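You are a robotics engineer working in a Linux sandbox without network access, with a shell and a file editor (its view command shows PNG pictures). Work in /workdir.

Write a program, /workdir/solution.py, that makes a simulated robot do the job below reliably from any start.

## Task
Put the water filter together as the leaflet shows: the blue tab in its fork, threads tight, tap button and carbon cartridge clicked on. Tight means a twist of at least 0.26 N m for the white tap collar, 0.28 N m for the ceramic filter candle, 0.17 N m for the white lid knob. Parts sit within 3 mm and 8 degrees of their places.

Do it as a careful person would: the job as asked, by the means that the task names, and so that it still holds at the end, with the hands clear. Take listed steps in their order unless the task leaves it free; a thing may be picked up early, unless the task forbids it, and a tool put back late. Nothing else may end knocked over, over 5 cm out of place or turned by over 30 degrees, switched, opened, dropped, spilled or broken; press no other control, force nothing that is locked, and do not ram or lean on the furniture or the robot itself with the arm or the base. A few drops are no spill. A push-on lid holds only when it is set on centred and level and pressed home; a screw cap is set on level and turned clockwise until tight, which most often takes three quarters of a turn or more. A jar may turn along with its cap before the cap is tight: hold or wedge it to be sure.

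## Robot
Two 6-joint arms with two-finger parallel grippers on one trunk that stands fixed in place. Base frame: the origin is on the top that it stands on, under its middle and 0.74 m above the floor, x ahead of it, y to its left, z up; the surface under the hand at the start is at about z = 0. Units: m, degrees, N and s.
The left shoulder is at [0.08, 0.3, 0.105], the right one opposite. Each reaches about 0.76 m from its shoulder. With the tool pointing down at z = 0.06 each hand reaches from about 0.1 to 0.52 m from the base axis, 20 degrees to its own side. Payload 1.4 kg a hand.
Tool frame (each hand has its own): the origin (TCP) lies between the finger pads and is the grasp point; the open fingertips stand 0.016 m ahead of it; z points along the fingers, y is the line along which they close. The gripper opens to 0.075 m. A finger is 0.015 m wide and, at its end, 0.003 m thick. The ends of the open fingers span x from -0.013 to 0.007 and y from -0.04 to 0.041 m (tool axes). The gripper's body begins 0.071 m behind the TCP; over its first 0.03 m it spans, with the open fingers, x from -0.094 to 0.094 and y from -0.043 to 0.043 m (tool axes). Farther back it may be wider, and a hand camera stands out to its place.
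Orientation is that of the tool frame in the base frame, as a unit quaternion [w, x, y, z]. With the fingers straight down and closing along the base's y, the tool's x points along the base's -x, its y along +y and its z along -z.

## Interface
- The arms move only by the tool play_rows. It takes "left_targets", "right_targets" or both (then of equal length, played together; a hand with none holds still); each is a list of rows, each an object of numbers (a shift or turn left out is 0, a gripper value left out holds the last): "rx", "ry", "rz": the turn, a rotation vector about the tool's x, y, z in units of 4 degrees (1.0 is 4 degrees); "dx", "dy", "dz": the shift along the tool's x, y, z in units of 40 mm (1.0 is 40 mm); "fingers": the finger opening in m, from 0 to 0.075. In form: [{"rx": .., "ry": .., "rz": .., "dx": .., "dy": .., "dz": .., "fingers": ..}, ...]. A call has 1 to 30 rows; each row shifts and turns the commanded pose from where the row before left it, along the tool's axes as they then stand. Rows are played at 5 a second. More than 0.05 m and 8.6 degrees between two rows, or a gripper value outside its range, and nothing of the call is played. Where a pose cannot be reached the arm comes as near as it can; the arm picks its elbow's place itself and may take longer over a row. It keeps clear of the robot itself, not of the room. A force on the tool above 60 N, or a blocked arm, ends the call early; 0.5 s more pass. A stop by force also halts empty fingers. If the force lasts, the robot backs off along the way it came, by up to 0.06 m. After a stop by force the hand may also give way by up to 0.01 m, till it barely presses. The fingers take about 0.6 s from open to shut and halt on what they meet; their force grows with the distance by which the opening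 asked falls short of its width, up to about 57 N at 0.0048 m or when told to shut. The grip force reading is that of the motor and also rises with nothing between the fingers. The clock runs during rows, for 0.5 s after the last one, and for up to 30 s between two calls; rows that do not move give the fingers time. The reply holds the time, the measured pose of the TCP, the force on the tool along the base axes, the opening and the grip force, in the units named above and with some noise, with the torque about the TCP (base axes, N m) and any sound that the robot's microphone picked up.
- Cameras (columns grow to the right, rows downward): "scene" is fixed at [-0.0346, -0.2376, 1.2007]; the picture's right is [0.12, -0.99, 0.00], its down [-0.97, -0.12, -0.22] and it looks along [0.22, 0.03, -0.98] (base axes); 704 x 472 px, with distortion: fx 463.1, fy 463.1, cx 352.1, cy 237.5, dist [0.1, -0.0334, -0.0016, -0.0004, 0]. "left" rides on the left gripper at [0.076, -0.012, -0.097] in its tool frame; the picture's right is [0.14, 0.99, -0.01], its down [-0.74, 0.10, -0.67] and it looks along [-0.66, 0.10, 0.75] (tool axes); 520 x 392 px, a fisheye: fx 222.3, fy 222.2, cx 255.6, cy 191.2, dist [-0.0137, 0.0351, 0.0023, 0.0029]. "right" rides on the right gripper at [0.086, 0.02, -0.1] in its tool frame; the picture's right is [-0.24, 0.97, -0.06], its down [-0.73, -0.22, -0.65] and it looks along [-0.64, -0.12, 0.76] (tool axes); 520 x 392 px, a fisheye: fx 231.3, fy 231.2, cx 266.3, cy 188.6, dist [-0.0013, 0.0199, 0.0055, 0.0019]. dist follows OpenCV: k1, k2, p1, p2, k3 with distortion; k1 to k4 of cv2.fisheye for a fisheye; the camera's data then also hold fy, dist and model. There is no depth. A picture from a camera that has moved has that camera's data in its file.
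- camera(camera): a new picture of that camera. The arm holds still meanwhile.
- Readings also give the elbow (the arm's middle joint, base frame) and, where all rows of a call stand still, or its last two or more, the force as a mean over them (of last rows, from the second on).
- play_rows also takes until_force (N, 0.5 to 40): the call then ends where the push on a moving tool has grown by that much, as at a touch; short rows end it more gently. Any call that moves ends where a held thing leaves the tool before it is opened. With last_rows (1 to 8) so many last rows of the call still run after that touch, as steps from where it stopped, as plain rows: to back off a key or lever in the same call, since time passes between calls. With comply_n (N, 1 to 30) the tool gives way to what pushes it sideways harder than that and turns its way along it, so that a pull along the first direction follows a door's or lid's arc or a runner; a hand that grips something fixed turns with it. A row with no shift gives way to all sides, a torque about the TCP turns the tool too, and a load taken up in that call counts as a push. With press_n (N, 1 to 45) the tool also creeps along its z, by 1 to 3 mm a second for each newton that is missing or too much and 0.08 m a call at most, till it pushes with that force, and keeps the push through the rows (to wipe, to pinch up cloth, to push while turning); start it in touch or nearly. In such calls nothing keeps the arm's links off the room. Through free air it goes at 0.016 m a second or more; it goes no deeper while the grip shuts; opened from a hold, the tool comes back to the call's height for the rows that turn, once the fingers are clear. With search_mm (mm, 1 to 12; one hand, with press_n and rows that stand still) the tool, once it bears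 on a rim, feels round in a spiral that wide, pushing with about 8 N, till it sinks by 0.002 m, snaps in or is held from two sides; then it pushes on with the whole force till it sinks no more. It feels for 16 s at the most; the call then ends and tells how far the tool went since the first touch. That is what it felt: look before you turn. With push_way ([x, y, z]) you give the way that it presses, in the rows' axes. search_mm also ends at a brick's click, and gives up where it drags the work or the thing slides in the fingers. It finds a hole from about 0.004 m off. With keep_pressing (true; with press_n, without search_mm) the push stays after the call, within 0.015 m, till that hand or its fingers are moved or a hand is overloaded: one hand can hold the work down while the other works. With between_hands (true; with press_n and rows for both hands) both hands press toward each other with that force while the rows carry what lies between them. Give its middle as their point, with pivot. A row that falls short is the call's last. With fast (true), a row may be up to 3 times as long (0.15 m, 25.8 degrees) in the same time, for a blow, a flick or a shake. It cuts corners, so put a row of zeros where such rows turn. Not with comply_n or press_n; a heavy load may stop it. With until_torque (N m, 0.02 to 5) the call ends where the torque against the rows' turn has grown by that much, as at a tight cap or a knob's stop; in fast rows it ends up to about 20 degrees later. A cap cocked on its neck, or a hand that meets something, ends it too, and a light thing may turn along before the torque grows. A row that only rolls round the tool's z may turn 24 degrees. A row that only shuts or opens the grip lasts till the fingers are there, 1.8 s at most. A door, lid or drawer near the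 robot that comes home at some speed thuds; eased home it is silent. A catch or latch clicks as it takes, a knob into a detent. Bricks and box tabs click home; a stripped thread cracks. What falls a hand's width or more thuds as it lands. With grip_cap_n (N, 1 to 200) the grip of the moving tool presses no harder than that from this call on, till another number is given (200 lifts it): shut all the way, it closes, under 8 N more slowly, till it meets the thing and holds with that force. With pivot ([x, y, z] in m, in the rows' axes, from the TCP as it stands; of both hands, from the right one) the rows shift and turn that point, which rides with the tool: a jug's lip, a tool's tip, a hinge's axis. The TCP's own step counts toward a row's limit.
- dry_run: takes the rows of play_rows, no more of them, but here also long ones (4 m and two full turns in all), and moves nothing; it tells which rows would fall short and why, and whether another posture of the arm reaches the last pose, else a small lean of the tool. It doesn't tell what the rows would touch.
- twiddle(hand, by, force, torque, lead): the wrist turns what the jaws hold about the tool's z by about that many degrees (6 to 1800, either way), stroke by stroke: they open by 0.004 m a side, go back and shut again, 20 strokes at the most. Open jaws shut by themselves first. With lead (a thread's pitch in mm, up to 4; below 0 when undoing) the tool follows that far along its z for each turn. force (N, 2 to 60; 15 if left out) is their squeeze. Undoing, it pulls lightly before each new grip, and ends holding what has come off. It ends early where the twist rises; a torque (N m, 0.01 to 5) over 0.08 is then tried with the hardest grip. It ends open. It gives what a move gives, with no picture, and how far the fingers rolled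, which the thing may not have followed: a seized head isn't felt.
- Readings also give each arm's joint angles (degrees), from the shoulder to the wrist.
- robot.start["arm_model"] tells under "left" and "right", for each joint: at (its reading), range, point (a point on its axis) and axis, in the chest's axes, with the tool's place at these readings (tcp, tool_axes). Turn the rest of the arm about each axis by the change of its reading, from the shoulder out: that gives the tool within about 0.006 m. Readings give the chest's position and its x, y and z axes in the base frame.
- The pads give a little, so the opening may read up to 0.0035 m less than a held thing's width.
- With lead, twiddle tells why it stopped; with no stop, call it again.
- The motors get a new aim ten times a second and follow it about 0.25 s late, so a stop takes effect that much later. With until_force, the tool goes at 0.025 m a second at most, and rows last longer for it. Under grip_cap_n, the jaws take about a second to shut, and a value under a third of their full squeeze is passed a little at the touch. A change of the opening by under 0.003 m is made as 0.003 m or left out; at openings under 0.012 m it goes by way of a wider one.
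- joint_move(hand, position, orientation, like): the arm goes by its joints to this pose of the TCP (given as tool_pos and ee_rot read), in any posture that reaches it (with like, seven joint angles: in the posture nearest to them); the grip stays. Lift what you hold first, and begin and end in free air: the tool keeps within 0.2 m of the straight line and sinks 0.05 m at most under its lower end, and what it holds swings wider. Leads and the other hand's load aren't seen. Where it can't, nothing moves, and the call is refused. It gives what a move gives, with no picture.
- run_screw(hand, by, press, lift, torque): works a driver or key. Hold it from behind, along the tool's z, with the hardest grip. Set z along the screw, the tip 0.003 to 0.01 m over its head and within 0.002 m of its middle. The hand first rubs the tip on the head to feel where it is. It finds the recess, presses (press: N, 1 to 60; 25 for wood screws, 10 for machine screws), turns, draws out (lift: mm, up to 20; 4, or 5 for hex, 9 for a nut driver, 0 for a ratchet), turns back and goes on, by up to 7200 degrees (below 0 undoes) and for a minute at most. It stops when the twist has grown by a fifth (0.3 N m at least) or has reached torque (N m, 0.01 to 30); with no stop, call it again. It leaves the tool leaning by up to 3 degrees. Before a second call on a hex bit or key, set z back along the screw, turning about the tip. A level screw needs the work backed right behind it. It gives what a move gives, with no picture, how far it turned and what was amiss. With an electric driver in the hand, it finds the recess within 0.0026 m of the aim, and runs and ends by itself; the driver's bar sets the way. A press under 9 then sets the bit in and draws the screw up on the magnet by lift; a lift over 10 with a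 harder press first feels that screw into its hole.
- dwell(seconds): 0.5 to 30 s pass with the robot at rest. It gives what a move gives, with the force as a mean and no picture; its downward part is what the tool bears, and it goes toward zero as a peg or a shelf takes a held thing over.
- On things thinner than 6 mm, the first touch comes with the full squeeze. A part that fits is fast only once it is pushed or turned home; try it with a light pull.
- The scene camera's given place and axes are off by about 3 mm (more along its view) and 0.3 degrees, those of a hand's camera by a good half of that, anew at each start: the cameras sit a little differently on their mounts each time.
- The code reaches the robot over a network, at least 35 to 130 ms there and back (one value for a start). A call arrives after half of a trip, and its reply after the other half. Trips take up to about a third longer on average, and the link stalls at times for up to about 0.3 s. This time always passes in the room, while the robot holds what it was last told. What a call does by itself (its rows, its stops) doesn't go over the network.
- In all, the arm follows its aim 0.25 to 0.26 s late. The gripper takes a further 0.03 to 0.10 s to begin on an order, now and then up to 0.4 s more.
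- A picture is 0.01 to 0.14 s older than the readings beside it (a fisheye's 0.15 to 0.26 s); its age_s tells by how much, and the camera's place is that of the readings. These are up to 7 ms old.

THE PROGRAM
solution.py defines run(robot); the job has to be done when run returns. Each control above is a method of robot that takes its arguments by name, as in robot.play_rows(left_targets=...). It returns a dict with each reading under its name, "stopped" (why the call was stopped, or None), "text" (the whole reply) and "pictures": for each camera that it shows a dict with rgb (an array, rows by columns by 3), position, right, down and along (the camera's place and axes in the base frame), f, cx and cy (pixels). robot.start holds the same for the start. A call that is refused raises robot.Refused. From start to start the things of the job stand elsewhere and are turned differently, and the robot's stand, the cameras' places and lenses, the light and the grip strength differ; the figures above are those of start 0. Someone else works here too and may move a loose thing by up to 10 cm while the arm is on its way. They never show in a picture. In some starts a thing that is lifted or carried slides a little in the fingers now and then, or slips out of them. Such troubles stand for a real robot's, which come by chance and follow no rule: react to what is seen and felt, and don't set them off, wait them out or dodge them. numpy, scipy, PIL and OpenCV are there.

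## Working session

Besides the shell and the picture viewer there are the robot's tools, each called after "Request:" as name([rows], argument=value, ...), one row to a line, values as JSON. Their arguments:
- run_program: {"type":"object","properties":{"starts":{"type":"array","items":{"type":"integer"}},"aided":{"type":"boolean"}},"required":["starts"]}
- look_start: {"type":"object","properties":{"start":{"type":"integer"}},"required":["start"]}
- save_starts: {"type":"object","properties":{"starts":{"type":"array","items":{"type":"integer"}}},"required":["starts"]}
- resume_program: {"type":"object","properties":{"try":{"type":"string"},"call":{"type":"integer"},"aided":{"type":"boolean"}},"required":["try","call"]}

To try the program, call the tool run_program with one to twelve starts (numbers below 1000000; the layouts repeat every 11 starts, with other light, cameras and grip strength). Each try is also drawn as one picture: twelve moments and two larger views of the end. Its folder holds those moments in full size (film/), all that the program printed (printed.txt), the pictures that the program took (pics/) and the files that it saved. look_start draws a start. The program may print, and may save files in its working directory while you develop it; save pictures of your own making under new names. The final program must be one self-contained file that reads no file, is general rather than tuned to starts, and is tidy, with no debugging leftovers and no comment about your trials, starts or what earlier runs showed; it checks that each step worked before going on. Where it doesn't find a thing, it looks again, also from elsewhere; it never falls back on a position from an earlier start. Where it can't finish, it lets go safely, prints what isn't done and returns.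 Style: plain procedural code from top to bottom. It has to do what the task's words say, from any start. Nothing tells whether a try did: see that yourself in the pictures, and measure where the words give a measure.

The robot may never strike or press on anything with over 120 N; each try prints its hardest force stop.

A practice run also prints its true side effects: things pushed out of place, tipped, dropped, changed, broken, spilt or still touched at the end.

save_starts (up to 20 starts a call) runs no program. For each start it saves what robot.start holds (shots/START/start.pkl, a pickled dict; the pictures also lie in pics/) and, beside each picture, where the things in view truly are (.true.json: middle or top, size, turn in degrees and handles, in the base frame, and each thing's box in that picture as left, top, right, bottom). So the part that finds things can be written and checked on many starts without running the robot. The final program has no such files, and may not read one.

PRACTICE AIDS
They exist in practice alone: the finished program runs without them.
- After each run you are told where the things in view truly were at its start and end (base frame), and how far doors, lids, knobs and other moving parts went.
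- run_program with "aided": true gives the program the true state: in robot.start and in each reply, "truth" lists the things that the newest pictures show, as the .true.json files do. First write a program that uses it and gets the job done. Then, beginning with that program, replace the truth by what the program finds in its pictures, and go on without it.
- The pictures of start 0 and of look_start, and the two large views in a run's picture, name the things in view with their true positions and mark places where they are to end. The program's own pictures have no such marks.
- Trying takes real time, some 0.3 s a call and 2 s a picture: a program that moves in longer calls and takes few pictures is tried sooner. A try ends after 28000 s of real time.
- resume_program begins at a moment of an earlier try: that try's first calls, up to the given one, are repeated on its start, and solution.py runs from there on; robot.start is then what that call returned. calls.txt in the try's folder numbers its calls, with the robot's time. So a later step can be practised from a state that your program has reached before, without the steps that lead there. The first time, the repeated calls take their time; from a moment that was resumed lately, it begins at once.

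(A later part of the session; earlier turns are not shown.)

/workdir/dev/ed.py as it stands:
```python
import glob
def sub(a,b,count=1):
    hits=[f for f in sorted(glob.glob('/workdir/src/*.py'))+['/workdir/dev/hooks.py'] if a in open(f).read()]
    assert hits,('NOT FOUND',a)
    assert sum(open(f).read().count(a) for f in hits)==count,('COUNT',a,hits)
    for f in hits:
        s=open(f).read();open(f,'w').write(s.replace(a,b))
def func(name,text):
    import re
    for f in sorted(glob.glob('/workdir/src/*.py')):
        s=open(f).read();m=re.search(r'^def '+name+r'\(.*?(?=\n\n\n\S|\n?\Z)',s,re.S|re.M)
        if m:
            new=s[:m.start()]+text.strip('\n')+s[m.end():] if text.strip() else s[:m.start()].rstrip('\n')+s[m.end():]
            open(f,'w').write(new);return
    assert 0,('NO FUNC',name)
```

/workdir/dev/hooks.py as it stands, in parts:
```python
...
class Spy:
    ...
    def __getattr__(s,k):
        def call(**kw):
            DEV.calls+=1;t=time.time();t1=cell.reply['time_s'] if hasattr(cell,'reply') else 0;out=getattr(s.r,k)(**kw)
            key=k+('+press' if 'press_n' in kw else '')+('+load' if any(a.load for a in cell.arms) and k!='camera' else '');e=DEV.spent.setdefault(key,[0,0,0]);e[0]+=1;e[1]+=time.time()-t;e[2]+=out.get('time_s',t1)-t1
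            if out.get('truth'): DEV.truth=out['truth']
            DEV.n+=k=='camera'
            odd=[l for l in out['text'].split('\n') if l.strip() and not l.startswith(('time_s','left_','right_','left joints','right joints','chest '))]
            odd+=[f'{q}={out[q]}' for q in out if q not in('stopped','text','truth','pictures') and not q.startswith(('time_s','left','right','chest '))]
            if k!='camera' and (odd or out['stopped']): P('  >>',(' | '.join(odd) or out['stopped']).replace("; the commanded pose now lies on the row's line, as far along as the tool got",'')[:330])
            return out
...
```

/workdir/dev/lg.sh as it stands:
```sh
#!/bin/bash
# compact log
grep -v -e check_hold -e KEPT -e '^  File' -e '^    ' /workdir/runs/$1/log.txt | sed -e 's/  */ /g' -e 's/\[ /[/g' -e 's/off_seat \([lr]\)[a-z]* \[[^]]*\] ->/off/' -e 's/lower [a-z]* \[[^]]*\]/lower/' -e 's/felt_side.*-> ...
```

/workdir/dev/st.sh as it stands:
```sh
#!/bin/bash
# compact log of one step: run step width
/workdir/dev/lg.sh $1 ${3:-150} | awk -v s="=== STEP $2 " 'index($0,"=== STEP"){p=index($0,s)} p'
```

```bash
cd /workdir && dev/st.sh 056_start0 3 200 | head -24; echo; dev/st.sh 056_start0 6 160 | head -30; echo; dev/st.sh 056_start2 3 260 | head -20
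```

```text
[178|343] === STEP 3 ('button', 0)
[178|343] next_carry button [303.5 -193.5 105.1] -> (button[372. -70. 1.] plan(left w0 t36 -70>20 sFalse m24) None)
[189|364] calibrate left -> None base est [425.9 -190.9 1.8] -88.3 size 0.995 true [396. -199. 64.] tilt 0 yaw -88.0 [0.0, 0.129]
[190|364] >> stops so far: 1, the hardest at 88 N | stopped in row 5 (left hand): the force on the tool passed its limit at 88 N (the readings are from after the stop); the commanded pose is now the m
button: the left arm was stopped on its way
[191|366] >> stops so far: 1, the hardest at 88 N | stops so far=1, the hardest at 88 N
[192|367] >> stops so far: 1, the hardest at 88 N | stops so far=1, the hardest at 88 N
[193|368] >> stops so far: 1, the hardest at 88 N | stops so far=1, the hardest at 88 N
[194|370] >> stops so far: 1, the hardest at 88 N | stops so far=1, the hardest at 88 N
[195|371] >> stops so far: 1, the hardest at 88 N | stops so far=1, the hardest at 88 N
[196|378] >> stops so far: 1, the hardest at 88 N | stops so far=1, the hardest at 88 N
[197|380] survey (base button) -> None missing []
[197|380] next_carry button [302.4 -194.7 105.2] -> (button[372. -70. 2.] plan(left w0 t36 -70>20 sFalse m24) None)
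[198|380] >> stops so far: 1, the hardest at 88 N | stops so far=1, the hardest at 88 N
[199|385] >> stops so far: 1, the hardest at 88 N | stops so far=1, the hardest at 88 N
[200|392] >> stops so far: 1, the hardest at 88 N | stops so far=1, the hardest at 88 N
[202|393] >> stops so far: 1, the hardest at 88 N | stops so far=1, the hardest at 88 N
[204|394] >> every row is in reach | every row is in reach=
[204|394] barred left [366.3 -64.5 19.4] -> False
[204|394] go_above button[367. -67. 1.] plan(left w0 t36 -70>20 sFalse m24) -> True
[205|394] >> stops so far: 1, the hardest at 88 N | stops so far=1, the hardest at 88 N
[206|396] >> stops so far: 1, the hardest at 88 N | stops so far=1, the hardest at 88 N
[207|397] >> stops so far: 1, the hardest at 88 N | stops so far=1, the hardest at 88 N
[207|399] grip left button 0 -> None F[0.5 -0.5 0.8] T[0.02, 0.05, 0.01] o26.1 z19.6

[305|545] === STEP 6 ('deck', 0)
[305|545] next_carry deck [426. -192.1 113.4] -> (deck[497. -383. 1.] plan(right w0 t28 90>90 sFalse m34) None)
[306|545] >> stops so far: 1, the hardest at 88 N | stops so far=1, the hardest at 88 N
[308|549] >> stops so far: 1, the hardest at 88 N | stops so far=1, the hardest at 88 N
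[310|550] >> every row is in reach | every row is in reach=
[310|550] barred right [490.9 -382.5 40.2] -> False
[310|550] go_above deck[492. -382. 1.] plan(right w0 t28 90>90 sFalse m34) -> True
[311|550] >> stops so far: 1, the hardest at 88 N | stops so far=1, the hardest at 88 N
[312|552] >> stops so far: 1, the hardest at 88 N | stops so far=1, the hardest at 88 N
[313|554] >> stops so far: 1, the hardest at 88 N | stops so far=1, the hardest at 88 N
[313|555] grip right deck 0 -> None F[-0.6 1. 1.3] T[-0.24, -0.01, -0.01] o15.8 z40.0
[314|555] >> stops so far: 1, the hardest at 88 N | stops so far=1, the hardest at 88 N
[315|556] >> stops so far: 1, the hardest at 88 N | stopped in row 4 (right hand): the held thing left the tool; the commanded pose is now the measured one | st
deck: the deck slipped out of the fingers
[316|558] >> stops so far: 1, the hardest at 88 N | stops so far=1, the hardest at 88 N
[317|560] >> stops so far: 1, the hardest at 88 N | stops so far=1, the hardest at 88 N
[318|561] >> stops so far: 1, the hardest at 88 N | stops so far=1, the hardest at 88 N
[319|563] >> stops so far: 1, the hardest at 88 N | stops so far=1, the hardest at 88 N
[320|564] >> stops so far: 1, the hardest at 88 N | stops so far=1, the hardest at 88 N
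[321|567] >> stops so far: 1, the hardest at 88 N | stops so far=1, the hardest at 88 N
[322|571] survey (base deck) -> None missing []
[322|571] next_carry deck [426.4 -192. 113.4] -> (deck[539. -391. 1.] plan(right w0 t28 90>90 sFalse m34) None)
[323|571] >> stops so far: 1, the hardest at 88 N | stops so far=1, the hardest at 88 N
[324|576] >> stops so far: 1, the hardest at 88 N | stops so far=1, the hardest at 88 N
[326|580] >> stops so far: 1, the hardest at 88 N | stops so far=1, the hardest at 88 N
[328|581] >> every row is in reach | every row is in reach=
[328|581] barred right [533.1 -391.8 40.2] -> False
[328|581] go_above deck[534. -392. 1.] plan(right w0 t28 90>90 sFalse m34) -> True
[329|581] >> stops so far: 1, the hardest at 88 N | stops so far=1, the hardest at 88 N
[330|584] >> stops so far: 1, the hardest at 88 N | stops so far=1, the hardest at 88 N

[411|729] === STEP 3 ('button', 0)
[411|729] next_carry button [275. 36.3 92.4] -> (button[233. 220. -0.] plan(left w0 t20 -60>-150 sFalse m32) None)
[415|735] go_above button[219. 226. -1.] plan(left w0 t20 -60>-150 sFalse m32) -> False
[415|735] next_carry button [275. 36.3 92.4] -> (button[219. 226. -1.] plan(left w0 t16 0>-150 sFalse m32) None)
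[416|735] >> stopped in row 3 (left hand): the held thing left the tool; the commanded pose is now the measured one | stopped in row 3 (left hand)=the held thing left the tool; the commanded pose is now the measured one
button: the left arm was stopped on its way
[423|750] survey (base button) -> None missing []
button: no hand can bring the button to its place
[430|762] survey (base button) -> None missing []
button: no hand can bring the button to its place
[430|762] FAILED button Trouble('the button could not be fitted')
```

View /workdir/runs/056_start2/film.png

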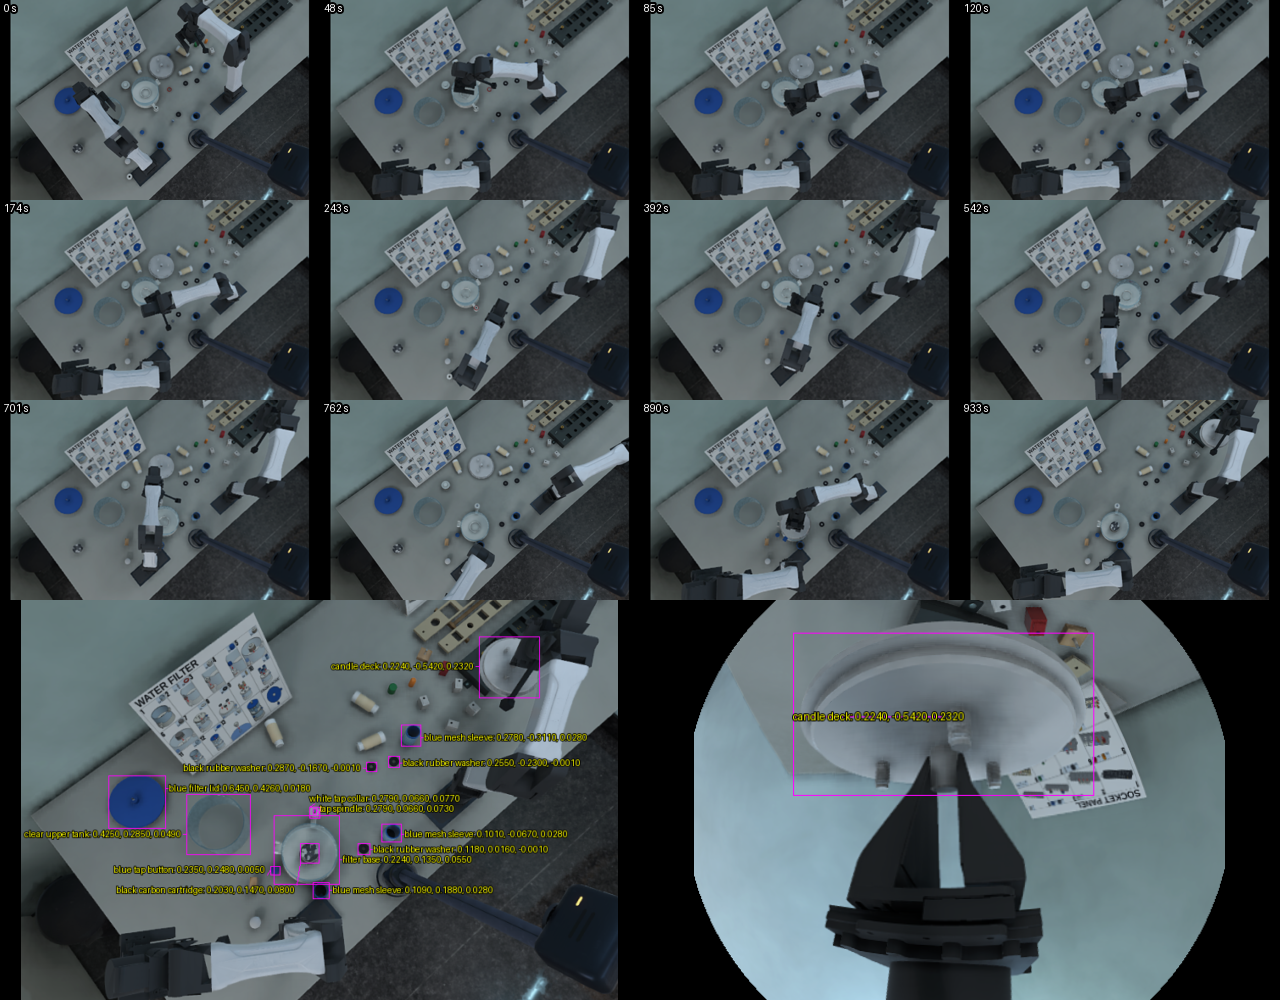

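```bash
cd /workdir && python3 - <<'E'
exec(open('/workdir/dev/ed.py').read())
sub("""not l.startswith(('time_s','left_','right_','left joints','right joints','chest '))]""","""not l.startswith(('time_s','left_','right_','left joints','right joints','chest ','stops so','every row'))]""")
sub("""not q.startswith(('time_s','left','right','chest '))]""","""not q.startswith(('time_s','left','right','chest ','stop','every row'))]""")
E
cat dev/lg.sh; dev/st.sh 056_start2 2 170 | grep -v "stops so\|in reach" > /tmp/l.txt; wc -l /tmp/l.txt; grep -n "bear 12" /tmp/l.txt | head -3; n=$(grep -n "bear 12" /tmp/l.txt | head -1 | cut -d: -f1); sed -n "$((n-8)),$((n+42))p" /tmp/l.txt
```

```text
#!/bin/bash
# compact log
grep -v -e check_hold -e KEPT -e '^  File' -e '^    ' /workdir/runs/$1/log.txt | sed -e 's/  */ /g' -e 's/\[ /[/g' -e 's/off_seat \([lr]\)[a-z]* \[[^]]*\] ->/off/' -e 's/lower [a-z]* \[[^]]*\]/lower/' -e 's/felt_side.*->/side/' -e 's/array//g' | cut -c1-${2:-170}
208 /tmp/l.txt
61:[239|465] bear 12 -0.0 moved [-2.5 1. -1.8] [0.2 0.4 0. ] F[-1.1 1.5 14.5] T[-0.07, 0.06, -0.04] o27.2 z87.3 [0. 1. 1. 3. 3. 0.]
62:[240|466] bear 12 -3.5 moved [1.6 1.2 -0.1] [0.4 0.1 -2.2] F[-1.8 1.2 12.2] T[-0.08, 0.02, 0.12] o27.2 z87.2 [0. 1. 1. 3. 3. 0.]
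63:[241|468] bear 12 -3.5 moved [0.5 1. 0.3] [0.5 -0.2 -3.6] F[-1.1 0.7 10.6] T[-0.13, 0.08, 0.12] o27.2 z87.6 [0. 1. 1. 3. 3. 0.]
[228|442] bear 7 -120.0 moved [-1.9 0.7 -0.8] [-0.3 0.3 -120.5] F[-3.9 0.1 3.2] T[-0.15, -0.16, 0.04] o27.2 z89.1 
[230|446] part 0.67 [0.7 -0.8 1.1 0.3 1. ] base [376.2 47. -0.7] -111.0 [([465.0, -134.0, 17.0], -71.0), ([272.0, 88.0, 78.0], -136.0)]
[232|449] bear 7 0 moved [-0.6 -0.1 -1.8] [0.1 0.2 -0.4] F[-0.7 0.9 7.9] T[0.0, 0.07, 0.01] o27.2 z89.8 
[233|453] bear 7 -120.0 moved [-2.2 0.6 -0.4] [-0.3 0.6 -119.7] F[-3.3 2.2 4.7] T[-0.15, -0.17, 0.04] o27.2 z89.4 
[235|456] part 0.71 [0.4 -0.5 -0. 0.5 0.1] base [374.5 46.5 -0.7] -112.3 [([465.0, -134.0, 17.0], -71.0), ([272.0, 90.0, 77.0], 104.0)]
[237|460] bear 7 0 moved [-0.9 -0.4 -1.3] [-0.2 0.1 -0.3] F[-1. -2. 10.2] T[0.04, 0.11, 0.01] o27.2 z89.2 
[238|460] >> stopped in row 17 (left hand): the torque grew by the amount asked; the commanded pose is now the measured one | stopped in row 17 (left hand)=the torque gre
[238|464] bear 7 -120.0 moved [0.1 -1.7 -0.1] [-0.2 -0.2 -109.9] F[2.9 -2.6 0.1] T[0.06, 0.15, -0.19] o27.2 z89.1 
[239|465] bear 12 -0.0 moved [-2.5 1. -1.8] [0.2 0.4 0. ] F[-1.1 1.5 14.5] T[-0.07, 0.06, -0.04] o27.2 z87.3 [0. 1. 1. 3. 3. 0.]
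[240|466] bear 12 -3.5 moved [1.6 1.2 -0.1] [0.4 0.1 -2.2] F[-1.8 1.2 12.2] T[-0.08, 0.02, 0.12] o27.2 z87.2 [0. 1. 1. 3. 3. 0.]
[241|468] bear 12 -3.5 moved [0.5 1. 0.3] [0.5 -0.2 -3.6] F[-1.1 0.7 10.6] T[-0.13, 0.08, 0.12] o27.2 z87.6 [0. 1. 1. 3. 3. 0.]
[242|469] bear 12 -3.5 moved [0.7 0.6 -0.2] [0.1 -0.4 -3.2] F[-0.7 1.6 11.2] T[-0.1, 0.03, 0.15] o27.2 z87.4 [0. 1. 1. 2. 3. 0.]
[244|472] part 0.59 [0.5 0.1 -0.9 -0.2 -1.4] base [370.9 34.6 -0.7] -120.4 [([465.0, -134.0, 17.0], -71.0), ([276.0, 92.0, 77.0], -15.0)]
[246|476] bear 7 0 moved [-1.3 -0.5 -1. ] [0. 0.3 -0.1] F[-0.3 -0.6 10.9] T[0.05, 0.07, 0.02] o27.2 z89.8 
[247|476] >> stopped in row 2 (left hand): the torque grew by the amount asked; the commanded pose is now the measured one | stopped in row 2 (left hand)=the torque grew 
[247|478] bear 7 -120.0 moved [1. 0.1 0.9] [-0.5 -0.3 -1.6] F[-2.1 3.1 0.3] T[-0.36, -0.11, -0.15] o26.7 z90.7 
[248|479] bear 12 -0.0 moved [-1.2 -0.2 -2. ] [0.3 0.5 -0.1] F[-2.6 2.5 15.1] T[-0.26, -0.15, -0.12] o26.9 z88.8 [0. 1. 1. 2. -3. -0.]
[249|480] bear 12 -3.5 moved [0.4 -0.1 0. ] [-0.5 -0.4 -2.7] F[-0.9 -0.9 10.4] T[-0.04, -0.02, 0.09] o26.7 z88.8 [0. 1. 1. 3. -3. 0.]
[250|481] bear 12 -3.5 moved [-0.2 0.5 -0. ] [0.1 -0. -3.2] F[-0.8 -1. 10.1] T[-0.08, -0.04, 0.13] o26.7 z88.7 [0. 1. 1. 3. -3. -0.]
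[251|483] bear 12 -3.5 moved [0.8 0.5 -0. ] [-0.1 0.1 -3.5] F[-0.6 -0.7 10.6] T[-0.41, -0.14, -0.01] o26.7 z88.7 [0. 1. 1. 3. -3. -0.]
[253|484] part 0.7 [0.4 -0.5 -0.2 -0.1 0.2] base [369.4 32.4 -0.6] -123.1 [([465.0, -134.0, 17.0], -71.0), ([277.0, 94.0, 77.0], -20.0)]
[255|488] bear 7 0 moved [-1.3 -0.6 -1.5] [-0.1 0.4 -0.2] F[-2.9 0.9 11. ] T[0.09, -0.03, 0.03] o27.2 z89.9 
[256|488] >> stopped in row 2 (left hand): the torque grew by the amount asked; the commanded pose is now the measured one | stopped in row 2 (left hand)=the torque grew 
[256|489] bear 7 -120.0 moved [3.6 -1.8 1.6] [-0.5 -0.9 -2.6] F[1.4 0.2 -0.3] T[0.15, -0.08, -0.12] o27.2 z91.4 
[257|491] bear 12 -0.0 moved [-1.8 -0.1 -2.7] [-0. 0.6 0. ] F[-2.9 0.7 16.2] T[-0.04, -0.01, -0.06] o27.2 z88.7 [0. 1. 1. 3. -3. 0.]
[258|492] bear 12 -3.5 moved [0.1 0.7 0.4] [0. -0.3 -2.4] F[0.4 -0.5 8.7] T[-0.05, -0.05, 0.05] o27.2 z89.1 [0. 1. 1. 3. -3. 0.]
[259|493] bear 12 -3.5 moved [0.8 1.2 -0.3] [-0.1 -0.2 -3.3] F[-0.2 -0.7 11.1] T[-0.03, -0.05, 0.03] o27.2 z88.8 [0. 1. 1. 3. -3. 0.]
[260|494] bear 12 -3.5 moved [0.7 0.5 -0.3] [0. -0. -3.6] F[1.4 -0.9 10.3] T[-0.11, -0.07, 0.03] o27.2 z88.6 [0. 1. 1. 4. -3. 0.]
[262|496] part 0.66 [0.1 -0.5 -0.3 -0.6 -0.1] base [363.2 16.4 -0.6] -134.1 [([465.0, -134.0, 17.0], -71.0), ([284.0, 95.0, 77.0], -31.0)]
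[264|501] bear 7 0 moved [-1.4 -0.4 -1.6] [-0. 0.5 -0.2] F[-1.6 0.2 10.2] T[0.1, 0.02, 0.0] o27.3 z90.3 
[265|501] >> stopped in row 2 (left hand): the torque grew by the amount asked; the commanded pose is now the measured one | stopped in row 2 (left hand)=the torque grew 
[265|502] bear 7 -120.0 moved [1.3 -0.2 1.3] [-0.5 -0.2 -1.1] F[-1.9 2.8 3.3] T[-0.38, -0.08, -0.17] o27.0 z91.6 
[266|503] bear 12 -0.0 moved [-2.4 -0.7 -2. ] [-0. 0.6 -0.1] F[-1.3 2. 13.6] T[-0.17, -0.02, -0.06] o27.0 z89.7 [0. 1. 1. 4. -2. 0.]
[267|504] bear 12 -3.5 moved [1. 0.9 -0.1] [-0.1 -0.2 -1.8] F[-0.1 -0.5 10.8] T[-0.13, 0.08, 0.04] o27.0 z89.6 [0. 1. 1. 4. -2. 0.]
[268|506] bear 12 -3.5 moved [1.2 0.1 0.2] [-0.2 -0.3 -3.5] F[0.2 -0.6 9.9] T[-0.22, 0.07, 0.09] o27.0 z89.7 [0. 1. 1. 4. -2. -0.]
[269|507] bear 12 -3.5 moved [0.3 0.3 -0.2] [0.3 -0.1 -3.2] F[1.1 -1.2 9.3] T[-0.23, 0.04, 0.11] o26.9 z89.6 [0. 1. 1. 4. -2. -0.]
[271|509] part 0.66 [0.5 -0.3 -0.2 -0.1 -0.1] base [357.5 10.6 -0.5] -140.0 [([465.0, -134.0, 17.0], -71.0), ([287.0, 96.0, 77.0], -36.0)]
[273|513] bear 7 0 moved [-1.3 0.3 -1.7] [-0.3 0.2 -0.2] F[-1.7 -1.1 11.6] T[0.12, 0.1, 0.02] o27.2 z89.6 
[274|513] >> stopped in row 3 (left hand): the torque grew by the amount asked; the commanded pose is now the measured one | stopped in row 3 (left hand)=the torque grew 
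[274|514] bear 7 -120.0 moved [4.7 -1.4 1.6] [0.1 -1.1 -11.3] F[-0.3 0. -0.1] T[0.15, 0.04, -0.02] o27.2 z91.1 
[275|516] bear 12 -0.0 moved [-2.6 0.2 -3. ] [-0. 0.8 -0.1] F[-1.8 2.1 14.8] T[0.01, -0.08, -0.01] o27.2 z88.1 [0. 1. 1. 5. -2. 0.]
[276|517] bear 12 -3.5 moved [1.3 0.7 1.1] [-0.2 0.1 -2.3] F[0.1 -0.8 8.9] T[-0.04, -0.02, 0.05] o27.2 z89.1 [0. 1. 1. 5. -1. 0.]
[277|518] bear 12 -3.5 moved [0.4 -0.4 -0.5] [-0.2 -0.5 -2.9] F[0.7 -0.6 10.2] T[-0.15, 0.14, 0.07] o27.2 z88.7 [0. 1. 1. 5. -1. -0.]
[278|520] bear 12 -3.5 moved [1.4 -0.4 -0.1] [-0.1 0. -3.4] F[1.6 0.2 9.3] T[-0.15, 0.13, 0.08] o27.2 z88.6 [0. 1. 1. 5. -1. -0.]
[280|522] part 0.5 [-1.4 -1.5 0.9 0.1 -1. ] base [334. -8. -0.5] -156.3 [([465.0, -134.0, 17.0], -71.0), ([295.0, 96.0, 77.0], -55.0)]
[282|527] bear 7 0 moved [-1.3 0.5 -1.6] [0. 0.6 0. ] F[-3.5 3. 10.3] T[0.08, -0.08, 0.04] o27.2 z89.2 
[283|527] >> stopped in row 3 (left hand): the torque grew by the amount asked; the commanded pose is now the measured one | stopped in row 3 (left hand)=the torque grew 
[283|528] bear 7 -120.0 moved [3.9 -1. 1.6] [-0. -0.7 -10.7] F[2.4 1.3 0.5] T[-0.15, -0.01, -0.09] o27.2 z90.7 
[284|530] bear 12 -0.0 moved [-2.4 0.1 -2.5] [0. 0.9 0.1] F[-0.9 3.4 13.8] T[-0.51, 0.22, -0.12] o27.2 z88.2 [0. 1. 1. 5. -0. -0.]
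[285|531] bear 12 -3.5 moved [0.5 0.6 0.5] [-0.2 -0. -1.8] F[-0.3 -0.2 10.4] T[-0.19, 0.15, 0.11] o27.2 z88.7 [0. 1. 1. 5. -0. -0.]
[286|532] bear 12 -3.5 moved [1. -0.3 -0.4] [-0.3 -0.1 -3.8] F[1.3 -0.6 9. ] T[-0.19, 0.24, 0.07] o27.2 z88.3 [0. 1. 1. 6. -0. -0.]
```

```bash
cd /workdir && grep -n "^\[190|" runs/056_start0/log.txt | cut -c1-400; sed -n 186,192p runs/056_start0/calls.txt | cut -c1-600; ls runs/056_start0/film; cat dev/map.py | head -40
```

```text
105:[190|364]   >> stops so far: 1, the hardest at 88 N | stopped in row 5 (left hand): the force on the tool passed its limit at 88 N (the readings are from after the stop); the commanded pose is now the measured one | stops so far=1, the hardest at 88 N | stopped in row 5 (left hand)=the force on the tool passed its limit at 88 N (the readings a
186 361.0 s play_rows
187 361.1 s camera
188 363.7 s play_rows
189 363.8 s camera
190 365.6 s play_rows
191 366.8 s play_rows
192 368.2 s play_rows
00_0s.png
01_43s.png
02_68s.png
03_109s.png
04_157s.png
05_200s.png
06_280s.png
07_353s.png
08_472s.png
09_634s.png
10_665s.png
11_702s.png
exec(open('/workdir/dev/diag.py').read().split("\nif __name__")[0])
def state(p): load(0);vars(cell).update(pickle.load(open('/workdir/runs/'+p,'rb')))
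def draw():
    im=np.full(MAP.shape[:2]+(3,),255,np.uint8);im[~cell.bare]=(220,220,220)
    im[cell.clutter[0]['map']==0]=(0,160,255);im[cell.clutter[1]['map']==0]=(0,0,200)
    im[distances(STAND,MAP+10*UP)<=0]=(90,90,90)
    for t in cell.things: im[np.min([distances(placed(t.shape,t.pose),MAP+(cell.errors[TABLE]+z)*UP) for z in(3,10,50)],0)<=1]=(255,120,0)
    im=np.ascontiguousarray(im[::-1,::-1])
    for t in cell.things:
        u=(t.pose[:2,3]-MAP[0,0,:2])/PITCH;cv2.putText(im,t.kind[:4],(im.shape[1]-int(u[1])-12,im.shape[0]-int(u[0])),0,0.4,(0,0,0),1)
    return im
```

```bash
cd /workdir && ls && wc src/*.py && cat src/k_build.py src/z_run.py
```

```text
__pycache__
dev
exp
old
pics
runs
shots
solution.py
src
start0
   88   332  2524 src/a_geom.py
  123   917  6756 src/b_bodies.py
  171  1216  8992 src/c_vision.py
   70   771  4770 src/d_shapes.py
  118   839  6078 src/e_arm.py
  205  1266  9579 src/f_motion.py
  149   940  7263 src/g_look.py
  267  1989 15001 src/h_scene.py
  205  1667 11851 src/i_plan.py
  145   780  5979 src/j_hands.py
  300  2006 14672 src/k_build.py
   88   355  3055 src/z_run.py
 1929 13078 96520 total


# ---------------------------------------------------------------- building the filter

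TWISTS = {"collar": (0.26, 7, 12), "candle": (0.28, 7, 24), "knob": (0.17, 7, 18)}  # tight twist; pushes: running, tightening
WIDE, CLICKING = ("deck", "tank", "lid"), ("button", "carbon")
CLICKS = (20, 28, 35, 42, 47.5)
PUSHES = {"button": (6, CLICKS), "carbon": (6, CLICKS), "seal": (22.6, (7,)), "spindle": (0, (6,)), "washer": (18, (7,)),
          "sleeve": (40, (6,))}  # the opening of the fingers that push a part home, and the forces


def seated(arm, seat):
    """The tool's pose with its load in the seat."""
    return cell.base.pose @ seat @ inv(arm.load.hold)


def off_seat(arm, seat):
    """Looks how the load stands off the seat: a shift and a turn in the seat's axes."""
    if not check_hold(see_base(arm)):
        raise Trouble(f"the {arm.load.kind} does not show in the fingers")
    return offset_of(inv(cell.base.pose @ seat) @ true_tool(arm) @ arm.load.hold)


def align(arm, seat, height):
    """Brings the load to this height above the seat, by eye. A small part in a leaning hand slides ahead
    when it lands, so it is brought in a little short."""
    bottom = (true_tool(arm) @ arm.load.hold)[:3, 3]
    giving = true_tool(arm, arm.joints - strain(arm, arm.joints, bottom, -5 * UP)) @ arm.load.hold
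    slide = (inv(cell.base.pose @ seat)[:3, :3] @ (giving[:3, 3] - bottom))[:2]
    seat = seat @ shift(*-0.3 * slide * max(1 - 6 / norm(slide), 0) * (arm.load.kind in TWISTS))
    for count, gain in enumerate((1, 1, 0.6, 0.5)):
        off = off_seat(arm, seat)
        if count and norm(off[:2]) < 0.7 and norm(off[3:]) < 1 and (arm.load.kind != "deck" or abs(off[5]) < 0.3):
            break
        hop(arm, shift(z=height + 3 * (count == 0)) @ seated(arm, seat @ shift(*off[:2] * (1 - gain))))


def goes_in(offs):
    """For offsets from a seat (x, y, turn): the chances that the part's rim, and that the deck's tab, go in."""
    return expit(5 - 4.5 * norm(offs[..., :2])), expit(5 - 4.5 * np.abs(offs[..., 1] + 1.7 * offs[..., 2]))


def felt_side(arm, seat, free_force, free_torque):
    """Toward which side a wide load is off, by where it bears on the rim: a vector in the seat's axes."""
    lever = (true_tool(arm) - true_tool(arm) @ arm.load.hold)[:3, 3]
    force = arm.force - free_force
    bears = np.cross(UP, 1000 * (arm.torque - free_torque) + np.cross(lever, force)) / max(force[2], 2)
    side = (inv(cell.base.pose @ seat)[:3, :3] @ bears)[:2] / max(norm(bears), 60)
    return side * (-1 if arm.load.kind == "tank" else 1)


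def peck(arm, seat):
    """Sets the load down again and again, each time where it is likeliest to go in, till it does."""
    kind, spec = arm.load.kind, PARTS[arm.load.kind]
    counts = np.array([1, 1, kind == "deck"])
    rng = np.random.default_rng(len(arm.shunned))
    errors = rng.standard_t(4, (2000, 3)) * (1.0, 1.0, 0.5) * counts  # that the eye may make
    belief = np.ones(len(errors))
    for _ in range(16):
        before, free = arm.joints, (arm.force, arm.torque)
        if lower(arm, seated(arm, seat)) < 0.75 * spec.caught * cell.size:
            return
        side, off = felt_side(arm, seat, *free) * (kind in WIDE), off_seat(arm, seat)
        if off[2] < spec.caught:
            return
        place, rests = cell.base.pose @ seat, off[[0, 1, 5]] * counts
        landed = offset_of(inv(place) @ true_tool(arm, before) @ arm.load.hold)[[0, 1, 5]] * counts
        offs = np.linspace(landed, rests, 7)[1:, None] + errors
        rim, tab = goes_in(offs)
        belief *= 1.15 - (rim * tab ** counts[2]).max(0)
        belief *= np.exp(2 * ((1 - rim[-1]) * (offs[-1, :, :2] @ side) / norm(offs[-1, :, :2]) + counts[2] * rim[-1] * side[0]))
        aims = -rng.choice(errors, 300, p=belief / belief.sum())
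        rim, tab = goes_in(aims[:, None] + errors)
        x, y, turn = aims[((rim * tab ** counts[2]) @ belief).argmax()] - (0.7 * landed + 0.3 * rests)
        hop(arm, place @ shift(x, y, 7) @ spin("z", turn) @ inv(place) @ true_tool(arm))
    arm.shunned.append((arm.joints, 20, 10))
    raise Trouble(f"the {kind} does not go into its place")


def put_in(arm, seat):
    """Lowers the load into its place, as far as it goes with a light push."""
    spec = PARTS[arm.load.kind]
    height = (spec.rim - spec.seat) * cell.size + 4
    travel(arm, shift(z=height + 9) @ seated(arm, seat))
    if arm.load.kind == "tank":  # it passes the candles with room to spare, and the deck shows only from lower down
        settle(arm, shift(z=height + 9) @ seated(arm, seat), 2)
        height = 10
        if press(arm, 4, 30) < 65:
            raise Lost("the tank does not pass the candles")
    align(arm, seat, height)
    if arm.load.kind != "seal":
        return peck(arm, seat)
    lower(arm, seated(arm, seat), 2)  # it is squashed in the fingers, so it is laid on top of the neck and let spring back
    play(arm, [row(fingers=opening) for opening in np.arange(arm.opening, 31 * cell.size, 3.1)[1:] for _ in range(2)])


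def fingertips(seat):
    """A function that gives the tool's pose with its fingertips at a height above the seat."""
    return lambda turn, tilt, height=0: (cell.base.pose @ seat @ spin("z", turn) @ shift(z=height) @ grow(1 / cell.size)
                                         @ spin("y", -tilt) @ DOWN @ shift(-5.5, 0, -16))


def start_seal(seat):
    """Works the seal onto the top of the tap's neck. The tap's body is as wide as the seal, so fingers that shut
    on it bring the seal to the middle. Then they press it level with the neck's top."""
    tips, wide = fingertips(seat), PARTS["seal"].width * cell.size + 8
    arm, tilt, turn, stroke = best_hand(tips, (8, 14, 20, 28), (-6, 15, 36), wide, True)
    turns = turn - np.linspace(0, min(stroke, 100), 3)
    park(other(arm))
    travel(arm, tips(turn, tilt, 36), wide)
    see_base(arm)
    for turn in turns:
        move(arm, tips(turn, tilt, -6) @ shift(3), 8)
        play(arm, [row(fingers=0)] * 3 + [row(fingers=wide)] * 2, grip_cap_n=5)
    for turn in turns[::-2]:
        rise(arm, tips(turn, tilt, 34)[2, 3] - true_tool(arm)[2, 3])
        move(arm, tips(turn, tilt, 34))
        set_fingers(arm, 19 * cell.size, 3, grip_cap_n=200)
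        see_base(arm)
        hop(arm, tips(turn, tilt, 28))
        lower(arm, tips(turn, tilt, 16), 4)
    rise(arm, 20)
    return arm


def push_home(kind, seat):
    """Pushes the part down with the fingertips, harder and harder; one that clicks on, till it clicks. Gives the arm."""
    opening, forces = PUSHES[kind]
    tips, start = fingertips(seat @ shift(z=SHAPES[kind][0]["high"][2])), PARTS[kind].caught + 4
    arm, tilt, turn, _ = best_hand(tips, (8, 14, 20, 28, 36, 44), (0, start + 12), opening + 3, False)
    park(other(arm))
    travel(arm, tips(turn, tilt, start + 12))
    see_base(arm)
    set_fingers(arm, opening * cell.size, 3, grip_cap_n=200)
    settle(arm, tips(turn, tilt, start), 0.4)
    inward = -apply(cell.base.pose, seat[:3, 3] * (1, 1, 0)) + cell.base.pose[:3, 3]
    if lower(arm, tips(turn, tilt), 5) > 8 and kind == "seal":  # a fingertip rests on the neck
        play(arm, [row(fingers=arm.opening + 3.1)] * 12, press_n=4, push_way=push_way(arm))
        lower(arm, tips(turn, tilt), 5)
    for force in forces:
        bear(arm, apply(true_tool(arm), (5.5, 0, 16)), force, [0] * 5, inward / 650 - UP)
        if clicked():
            break
    rise(arm, HOVER)
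    set_fingers(arm, 45, 2)
    return arm


def clicked():
    return "snap" in cell.heard or "click" in cell.heard


def twist(arm, kind, seat, degrees):
    """Turns the part in the fingers clockwise, by this much at most. Tells whether it is tight now.
    For the last bit the hand bears down hard, so that nothing turns along."""
    tight, push, hard_push = TWISTS[kind]
    start = true_tool(arm)
    centre = np.r_[apply(cell.base.pose, seat[:3, 3])[:2], apply(start, (0, 0, 8))[2]]
    bear(arm, centre, push, [0])
    if not bear(arm, centre, push, np.linspace(0, -degrees, int(degrees / 7.5) + 2)[1:], until_torque=0.55 * tight):
        return False
    for count in range(20):
        felt = (arm.torque + np.cross(true_tool(arm)[:3, 3] - centre, arm.force) / 1000)[2]
        wanting = 1.4 * tight + 0.05 - felt
        if count and wanting < 0:
            return True
        if -offset_of(true_tool(arm) @ inv(start))[5] > degrees - 4 or count > 3 and felt < 0.6 * tight:
            break
        bear(arm, centre, hard_push, [-np.clip(1 + 10 * wanting, 1.5, 3.5) * (count > 0)] * 3)
    return False


def screw(kind, seat):
    """Screws the part down, stroke by stroke, till it is tight. Gives the arm."""
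    name = "candle's top" if kind == "candle" else kind
    width = PARTS[name].width * cell.size

    def grasp(turn, tilt, height=3):
        return grasp_of(name, cell.base.pose @ seat @ shift(z=height), turn, tilt)

    arm, tilt, turn, stroke = best_hand(grasp, PARTS[name].tilts, (0, 20), width + 14, True)
    park(other(arm))
    travel(arm, grasp(turn, tilt, 30), width + 14)
    for _ in range(int(2400 / stroke)):
        loosen(BASE, (1, 1, 1))
        see_base(arm)
        rows = rows_through(arm, joints_for(arm, line(true_tool(arm), grasp(turn, tilt), 8.0)))
        play(arm, rows + [row(), row(fingers=width - 8)], grip_cap_n=200)
        if not width - 5 < arm.opening < width + 4:
            raise Trouble(f"the fingers missed the {kind}")
        if twist(arm, kind, seat, stroke):
            let_go(arm)
            return arm
        rows, arm.strain = easing(arm) + [row(fingers=width + 14)], 0.0
        back = offset_of(grasp(turn, tilt) @ inv(true_tool(arm)))[5]
        turns = np.linspace(turn - back, turn, int(abs(back) / 14) + 2)[1:]
        play(arm, rows + rows_through(arm, joints_for(arm, grasp(turns, tilt, 4)), pace=1.8), fast=True)
    rise(arm, HOVER)
    raise Trouble(f"the {kind} does not get tight")


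def seat_check(arm, kind, seat):
    """How far the part sits off its seat, as a shift and a turn; None if it shows neither there nor stuck above it."""
    loosen(BASE, (1.5, 1.5, 1))
    view, best, most = snap(arm), None, LEAST
    if not locate(view, cell.base):
        return None
    screen = screen_for(view, cell.base) + placed(cell.built, cell.base.pose)
    spread = np.array([1.0, 1.0, 3, 1.5, 1.5, 3 if kind == "deck" else 0.01] if kind in WIDE else [0.7, 0.7, 4, 3, 3, 0.01])
    for height in np.arange(0, PARTS[kind].caught + 3, 9):
        found = fit(view, SHAPES[kind], cell.base.pose @ seat @ shift(z=height), spread * (2, 2, 1, 3, 3, 1) ** np.sign(height), screen)
        if found.score - 0.08 * (height > 0) > most and coloured(view, kind, found.pose, screen):
            best, most = offset_of(inv(cell.base.pose @ seat) @ found.pose), found.score - 0.08 * (height > 0)
    return best


def sits(off):
    return off is not None and abs(off[2]) < 2.4 and norm(off[3:5]) < 7


def inspect(kind, seat, arm=None):
    """Looks how the part sits: from where this arm is, and unless it sits well, from two other sides."""
    tips = fingertips(seat @ shift(z=SHAPES[kind][0]["high"][2] + PARTS[kind].caught + 14))
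    show_on_filter(kind, seat)
    offs = [seat_check(arm, kind, seat)] if arm else []
    if not any(map(sits, offs)):
        with suppress(Trouble):
            arm, tilt, turn, stroke = best_hand(tips, (20, 32, 44, 56, 68), (0,), 45, True)
            park(other(arm))
            for turn in (turn, turn - stroke):
                travel(arm, tips(turn, tilt), 45)
                offs.append(seat_check(arm, kind, seat))
    offs = [off for off in offs if off is not None]
    return np.median(offs, 0) if offs else None


def show_on_filter(kind=None, seat=None):
    """Gives the filter the shape of what is built, and of a part that rests on it still loose."""
    loose = placed(SHAPES[kind], seat @ shift(z=0 if cell.loose.fast else 3)) if kind else []
    cell.base.shape, cell.base.face = cell.built + loose, cell.built[cell.covered:] + loose * (kind in TWISTS)


def add_to_filter(kind, seat, off):
    """From now on the part belongs to the filter's shape. What comes on a wide part goes by where that part lies."""
    if kind in WIDE:
        play_in_seat = shift(*off[:2]) @ spin("z", off[5])
        cell.base.pose, cell.built = cell.base.pose @ play_in_seat, placed(cell.built, inv(play_in_seat))
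    cell.covered = len(cell.built) if kind in ("deck", "lid") else cell.covered
    cell.built = cell.built + placed(SHAPES[kind], seat)
    cell.fitted, cell.loose = cell.fitted + [kind], None
    show_on_filter()


def place(kind, seat):
    """Brings a part to its seat and lets go of it, after a first stroke if it is one to screw on. Gives the arm."""
    plan = fetch(kind, cell.base.pose @ seat)
    arm, cell.heard = plan.arm, ""
    loosen(BASE, (0.4, 0.4, 0.15))
    put_in(arm, seat @ spin("z", plan.put * (kind != "deck")))
    cell.things.remove(arm.load)
    cell.loose, arm.load = arm.load, None
    cell.loose.fast = twist(arm, kind, seat, plan.stroke) if kind in TWISTS else kind in CLICKING and clicked()
    show_on_filter(kind, seat)
    let_go(arm)
    return arm


def take_off(seat, off):
    """Takes a part that sits badly off the filter again."""
    thing = cell.loose
    thing.pose, thing.fast = cell.base.pose @ seat @ shift(*off[:3]), False
    show_on_filter()
    plan = planner(thing, cell.base.pose @ seat, True)(thing.pose)
    if plan and thing.kind not in TWISTS:
        park(other(plan.arm))
        travel(plan.arm, shift(z=HOVER) @ grasp_of(thing.kind, thing.pose, plan.pick, plan.tilt, plan.way), open_width(thing.kind))
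        take(thing, plan)
        cell.things.append(thing)
        cell.loose = None


def fasten(kind, seat, arm):
    """Screws or clicks the part on, or pushes it down if it sticks, and checks that it sits in its place."""
    thing, clicks = cell.loose, kind in CLICKING
    for count in range(3):
        if kind in TWISTS and not thing.fast:
            arm, thing.fast = screw(kind, seat), True
        elif kind in PUSHES and not thing.fast and (count or clicks or kind == "seal"):
            if kind == "seal":
                start_seal(seat)
            arm, thing.fast = push_home(kind, seat), clicks and clicked()
        off = inspect(kind, seat, arm)
        if thing.fast and (off is None or off[2] < 4) or sits(off) and (not clicks or count == 2):
            return add_to_filter(kind, seat, off)
        if off is None:
            raise Lost(f"the {kind} does not show in its place")
        if kind not in PUSHES:
            break
    take_off(seat, off)
    raise Trouble(f"the {kind} did not sit well")


# ---------------------------------------------------------------- the job

ATTEMPTS = 6
STEPS = [(kind, stud) for kind in PARTS if kind in MARKS for stud in range(MARKS[kind][0])]


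def begin(robot):
    set_up(robot)
    first = overview(prepare(robot.start["pictures"]["scene"]))
    cell.clutter = [box((-100, 900), (-1200, 1200), (-10, 130)), box((600, 900), (-1200, 1200), (0, 400))]
    for arm in cell.arms:
        rise(arm, 50)
    survey(MARKS, [first])
    if not cell.base:
        raise Trouble("the filter's base is not to be seen")
    cell.studs = sorted(STUDS, key=lambda stud: -sum(norm(apply(cell.base.pose, (*stud, 0)) - arm.foot[:3, 3]) for arm in cell.arms))


def put_aside(arm):
    """Sets the load down on the bare table."""
    thing = arm.load
    turns = np.zeros(1) if thing.lying or thing.kind == "deck" else TURNS
    for pose in free_places(thing):
        merit = merits(arm, pose @ spin("z", turns) @ inv(thing.hold), (0, HOVER), arm.opening + 13, obstacles())
        if merit.max() > 8:
            return set_down(arm, pose, turns[merit.argmax()])
    raise Trouble(f"there is no room to set the {thing.kind} down")


def lift_hands():
    """Opens the hands that hold nothing, and lifts both clear."""
    for arm in cell.arms:
        if not holds(arm):
            set_fingers(arm, arm.opening + 13, 3)
        rise(arm, min(130 if arm.load else 60, max(340 - true_tool(arm)[2, 3], 30)))


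def recover(kind):
    """After a mishap: lifts the hands clear, looks over the table and sets down what a hand still holds."""
    lift_hands()
    survey(["base"] + [kind] * (not cell.loose))
    for arm in cell.arms:
        if arm.load:
            put_aside(arm)


def do_step(kind, stud):
    """Fits one part, with some more tries if anything goes wrong."""
    seat = seat_of(kind, stud)
    for attempt in range(ATTEMPTS):
        try:
            if attempt:
                recover(kind)
            if not cell.base:
                raise Lost("the filter's base is not to be seen")
            if cell.loose and inspect(kind, seat) is None:
                survey([kind])
                cell.loose = cell.loose if missing(kind) else None
            show_on_filter(cell.loose and kind, seat)
            return fasten(kind, seat, None if cell.loose else place(kind, seat))
        except Trouble as trouble:
            print(f"{kind}: {trouble}")
    raise Trouble(f"the {kind} could not be fitted")


def finish():
    """Sets down what a hand still holds and takes both hands away."""
    lift_hands()
    for arm in cell.arms:
        if arm.load:
            put_aside(arm)
        park(arm)


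def run(robot):
    try:
        begin(robot)
        for kind, stud in STEPS:
            do_step(kind, stud)
        print("The filter is put together.")
    except Trouble as trouble:
        print(f"Stopped: {trouble}. Not done:", ", ".join(kind for kind, _ in STEPS[len(cell.fitted):]))
    try:
        finish()
    except Trouble as trouble:
        print(f"The hands stay where they are: {trouble}")
```

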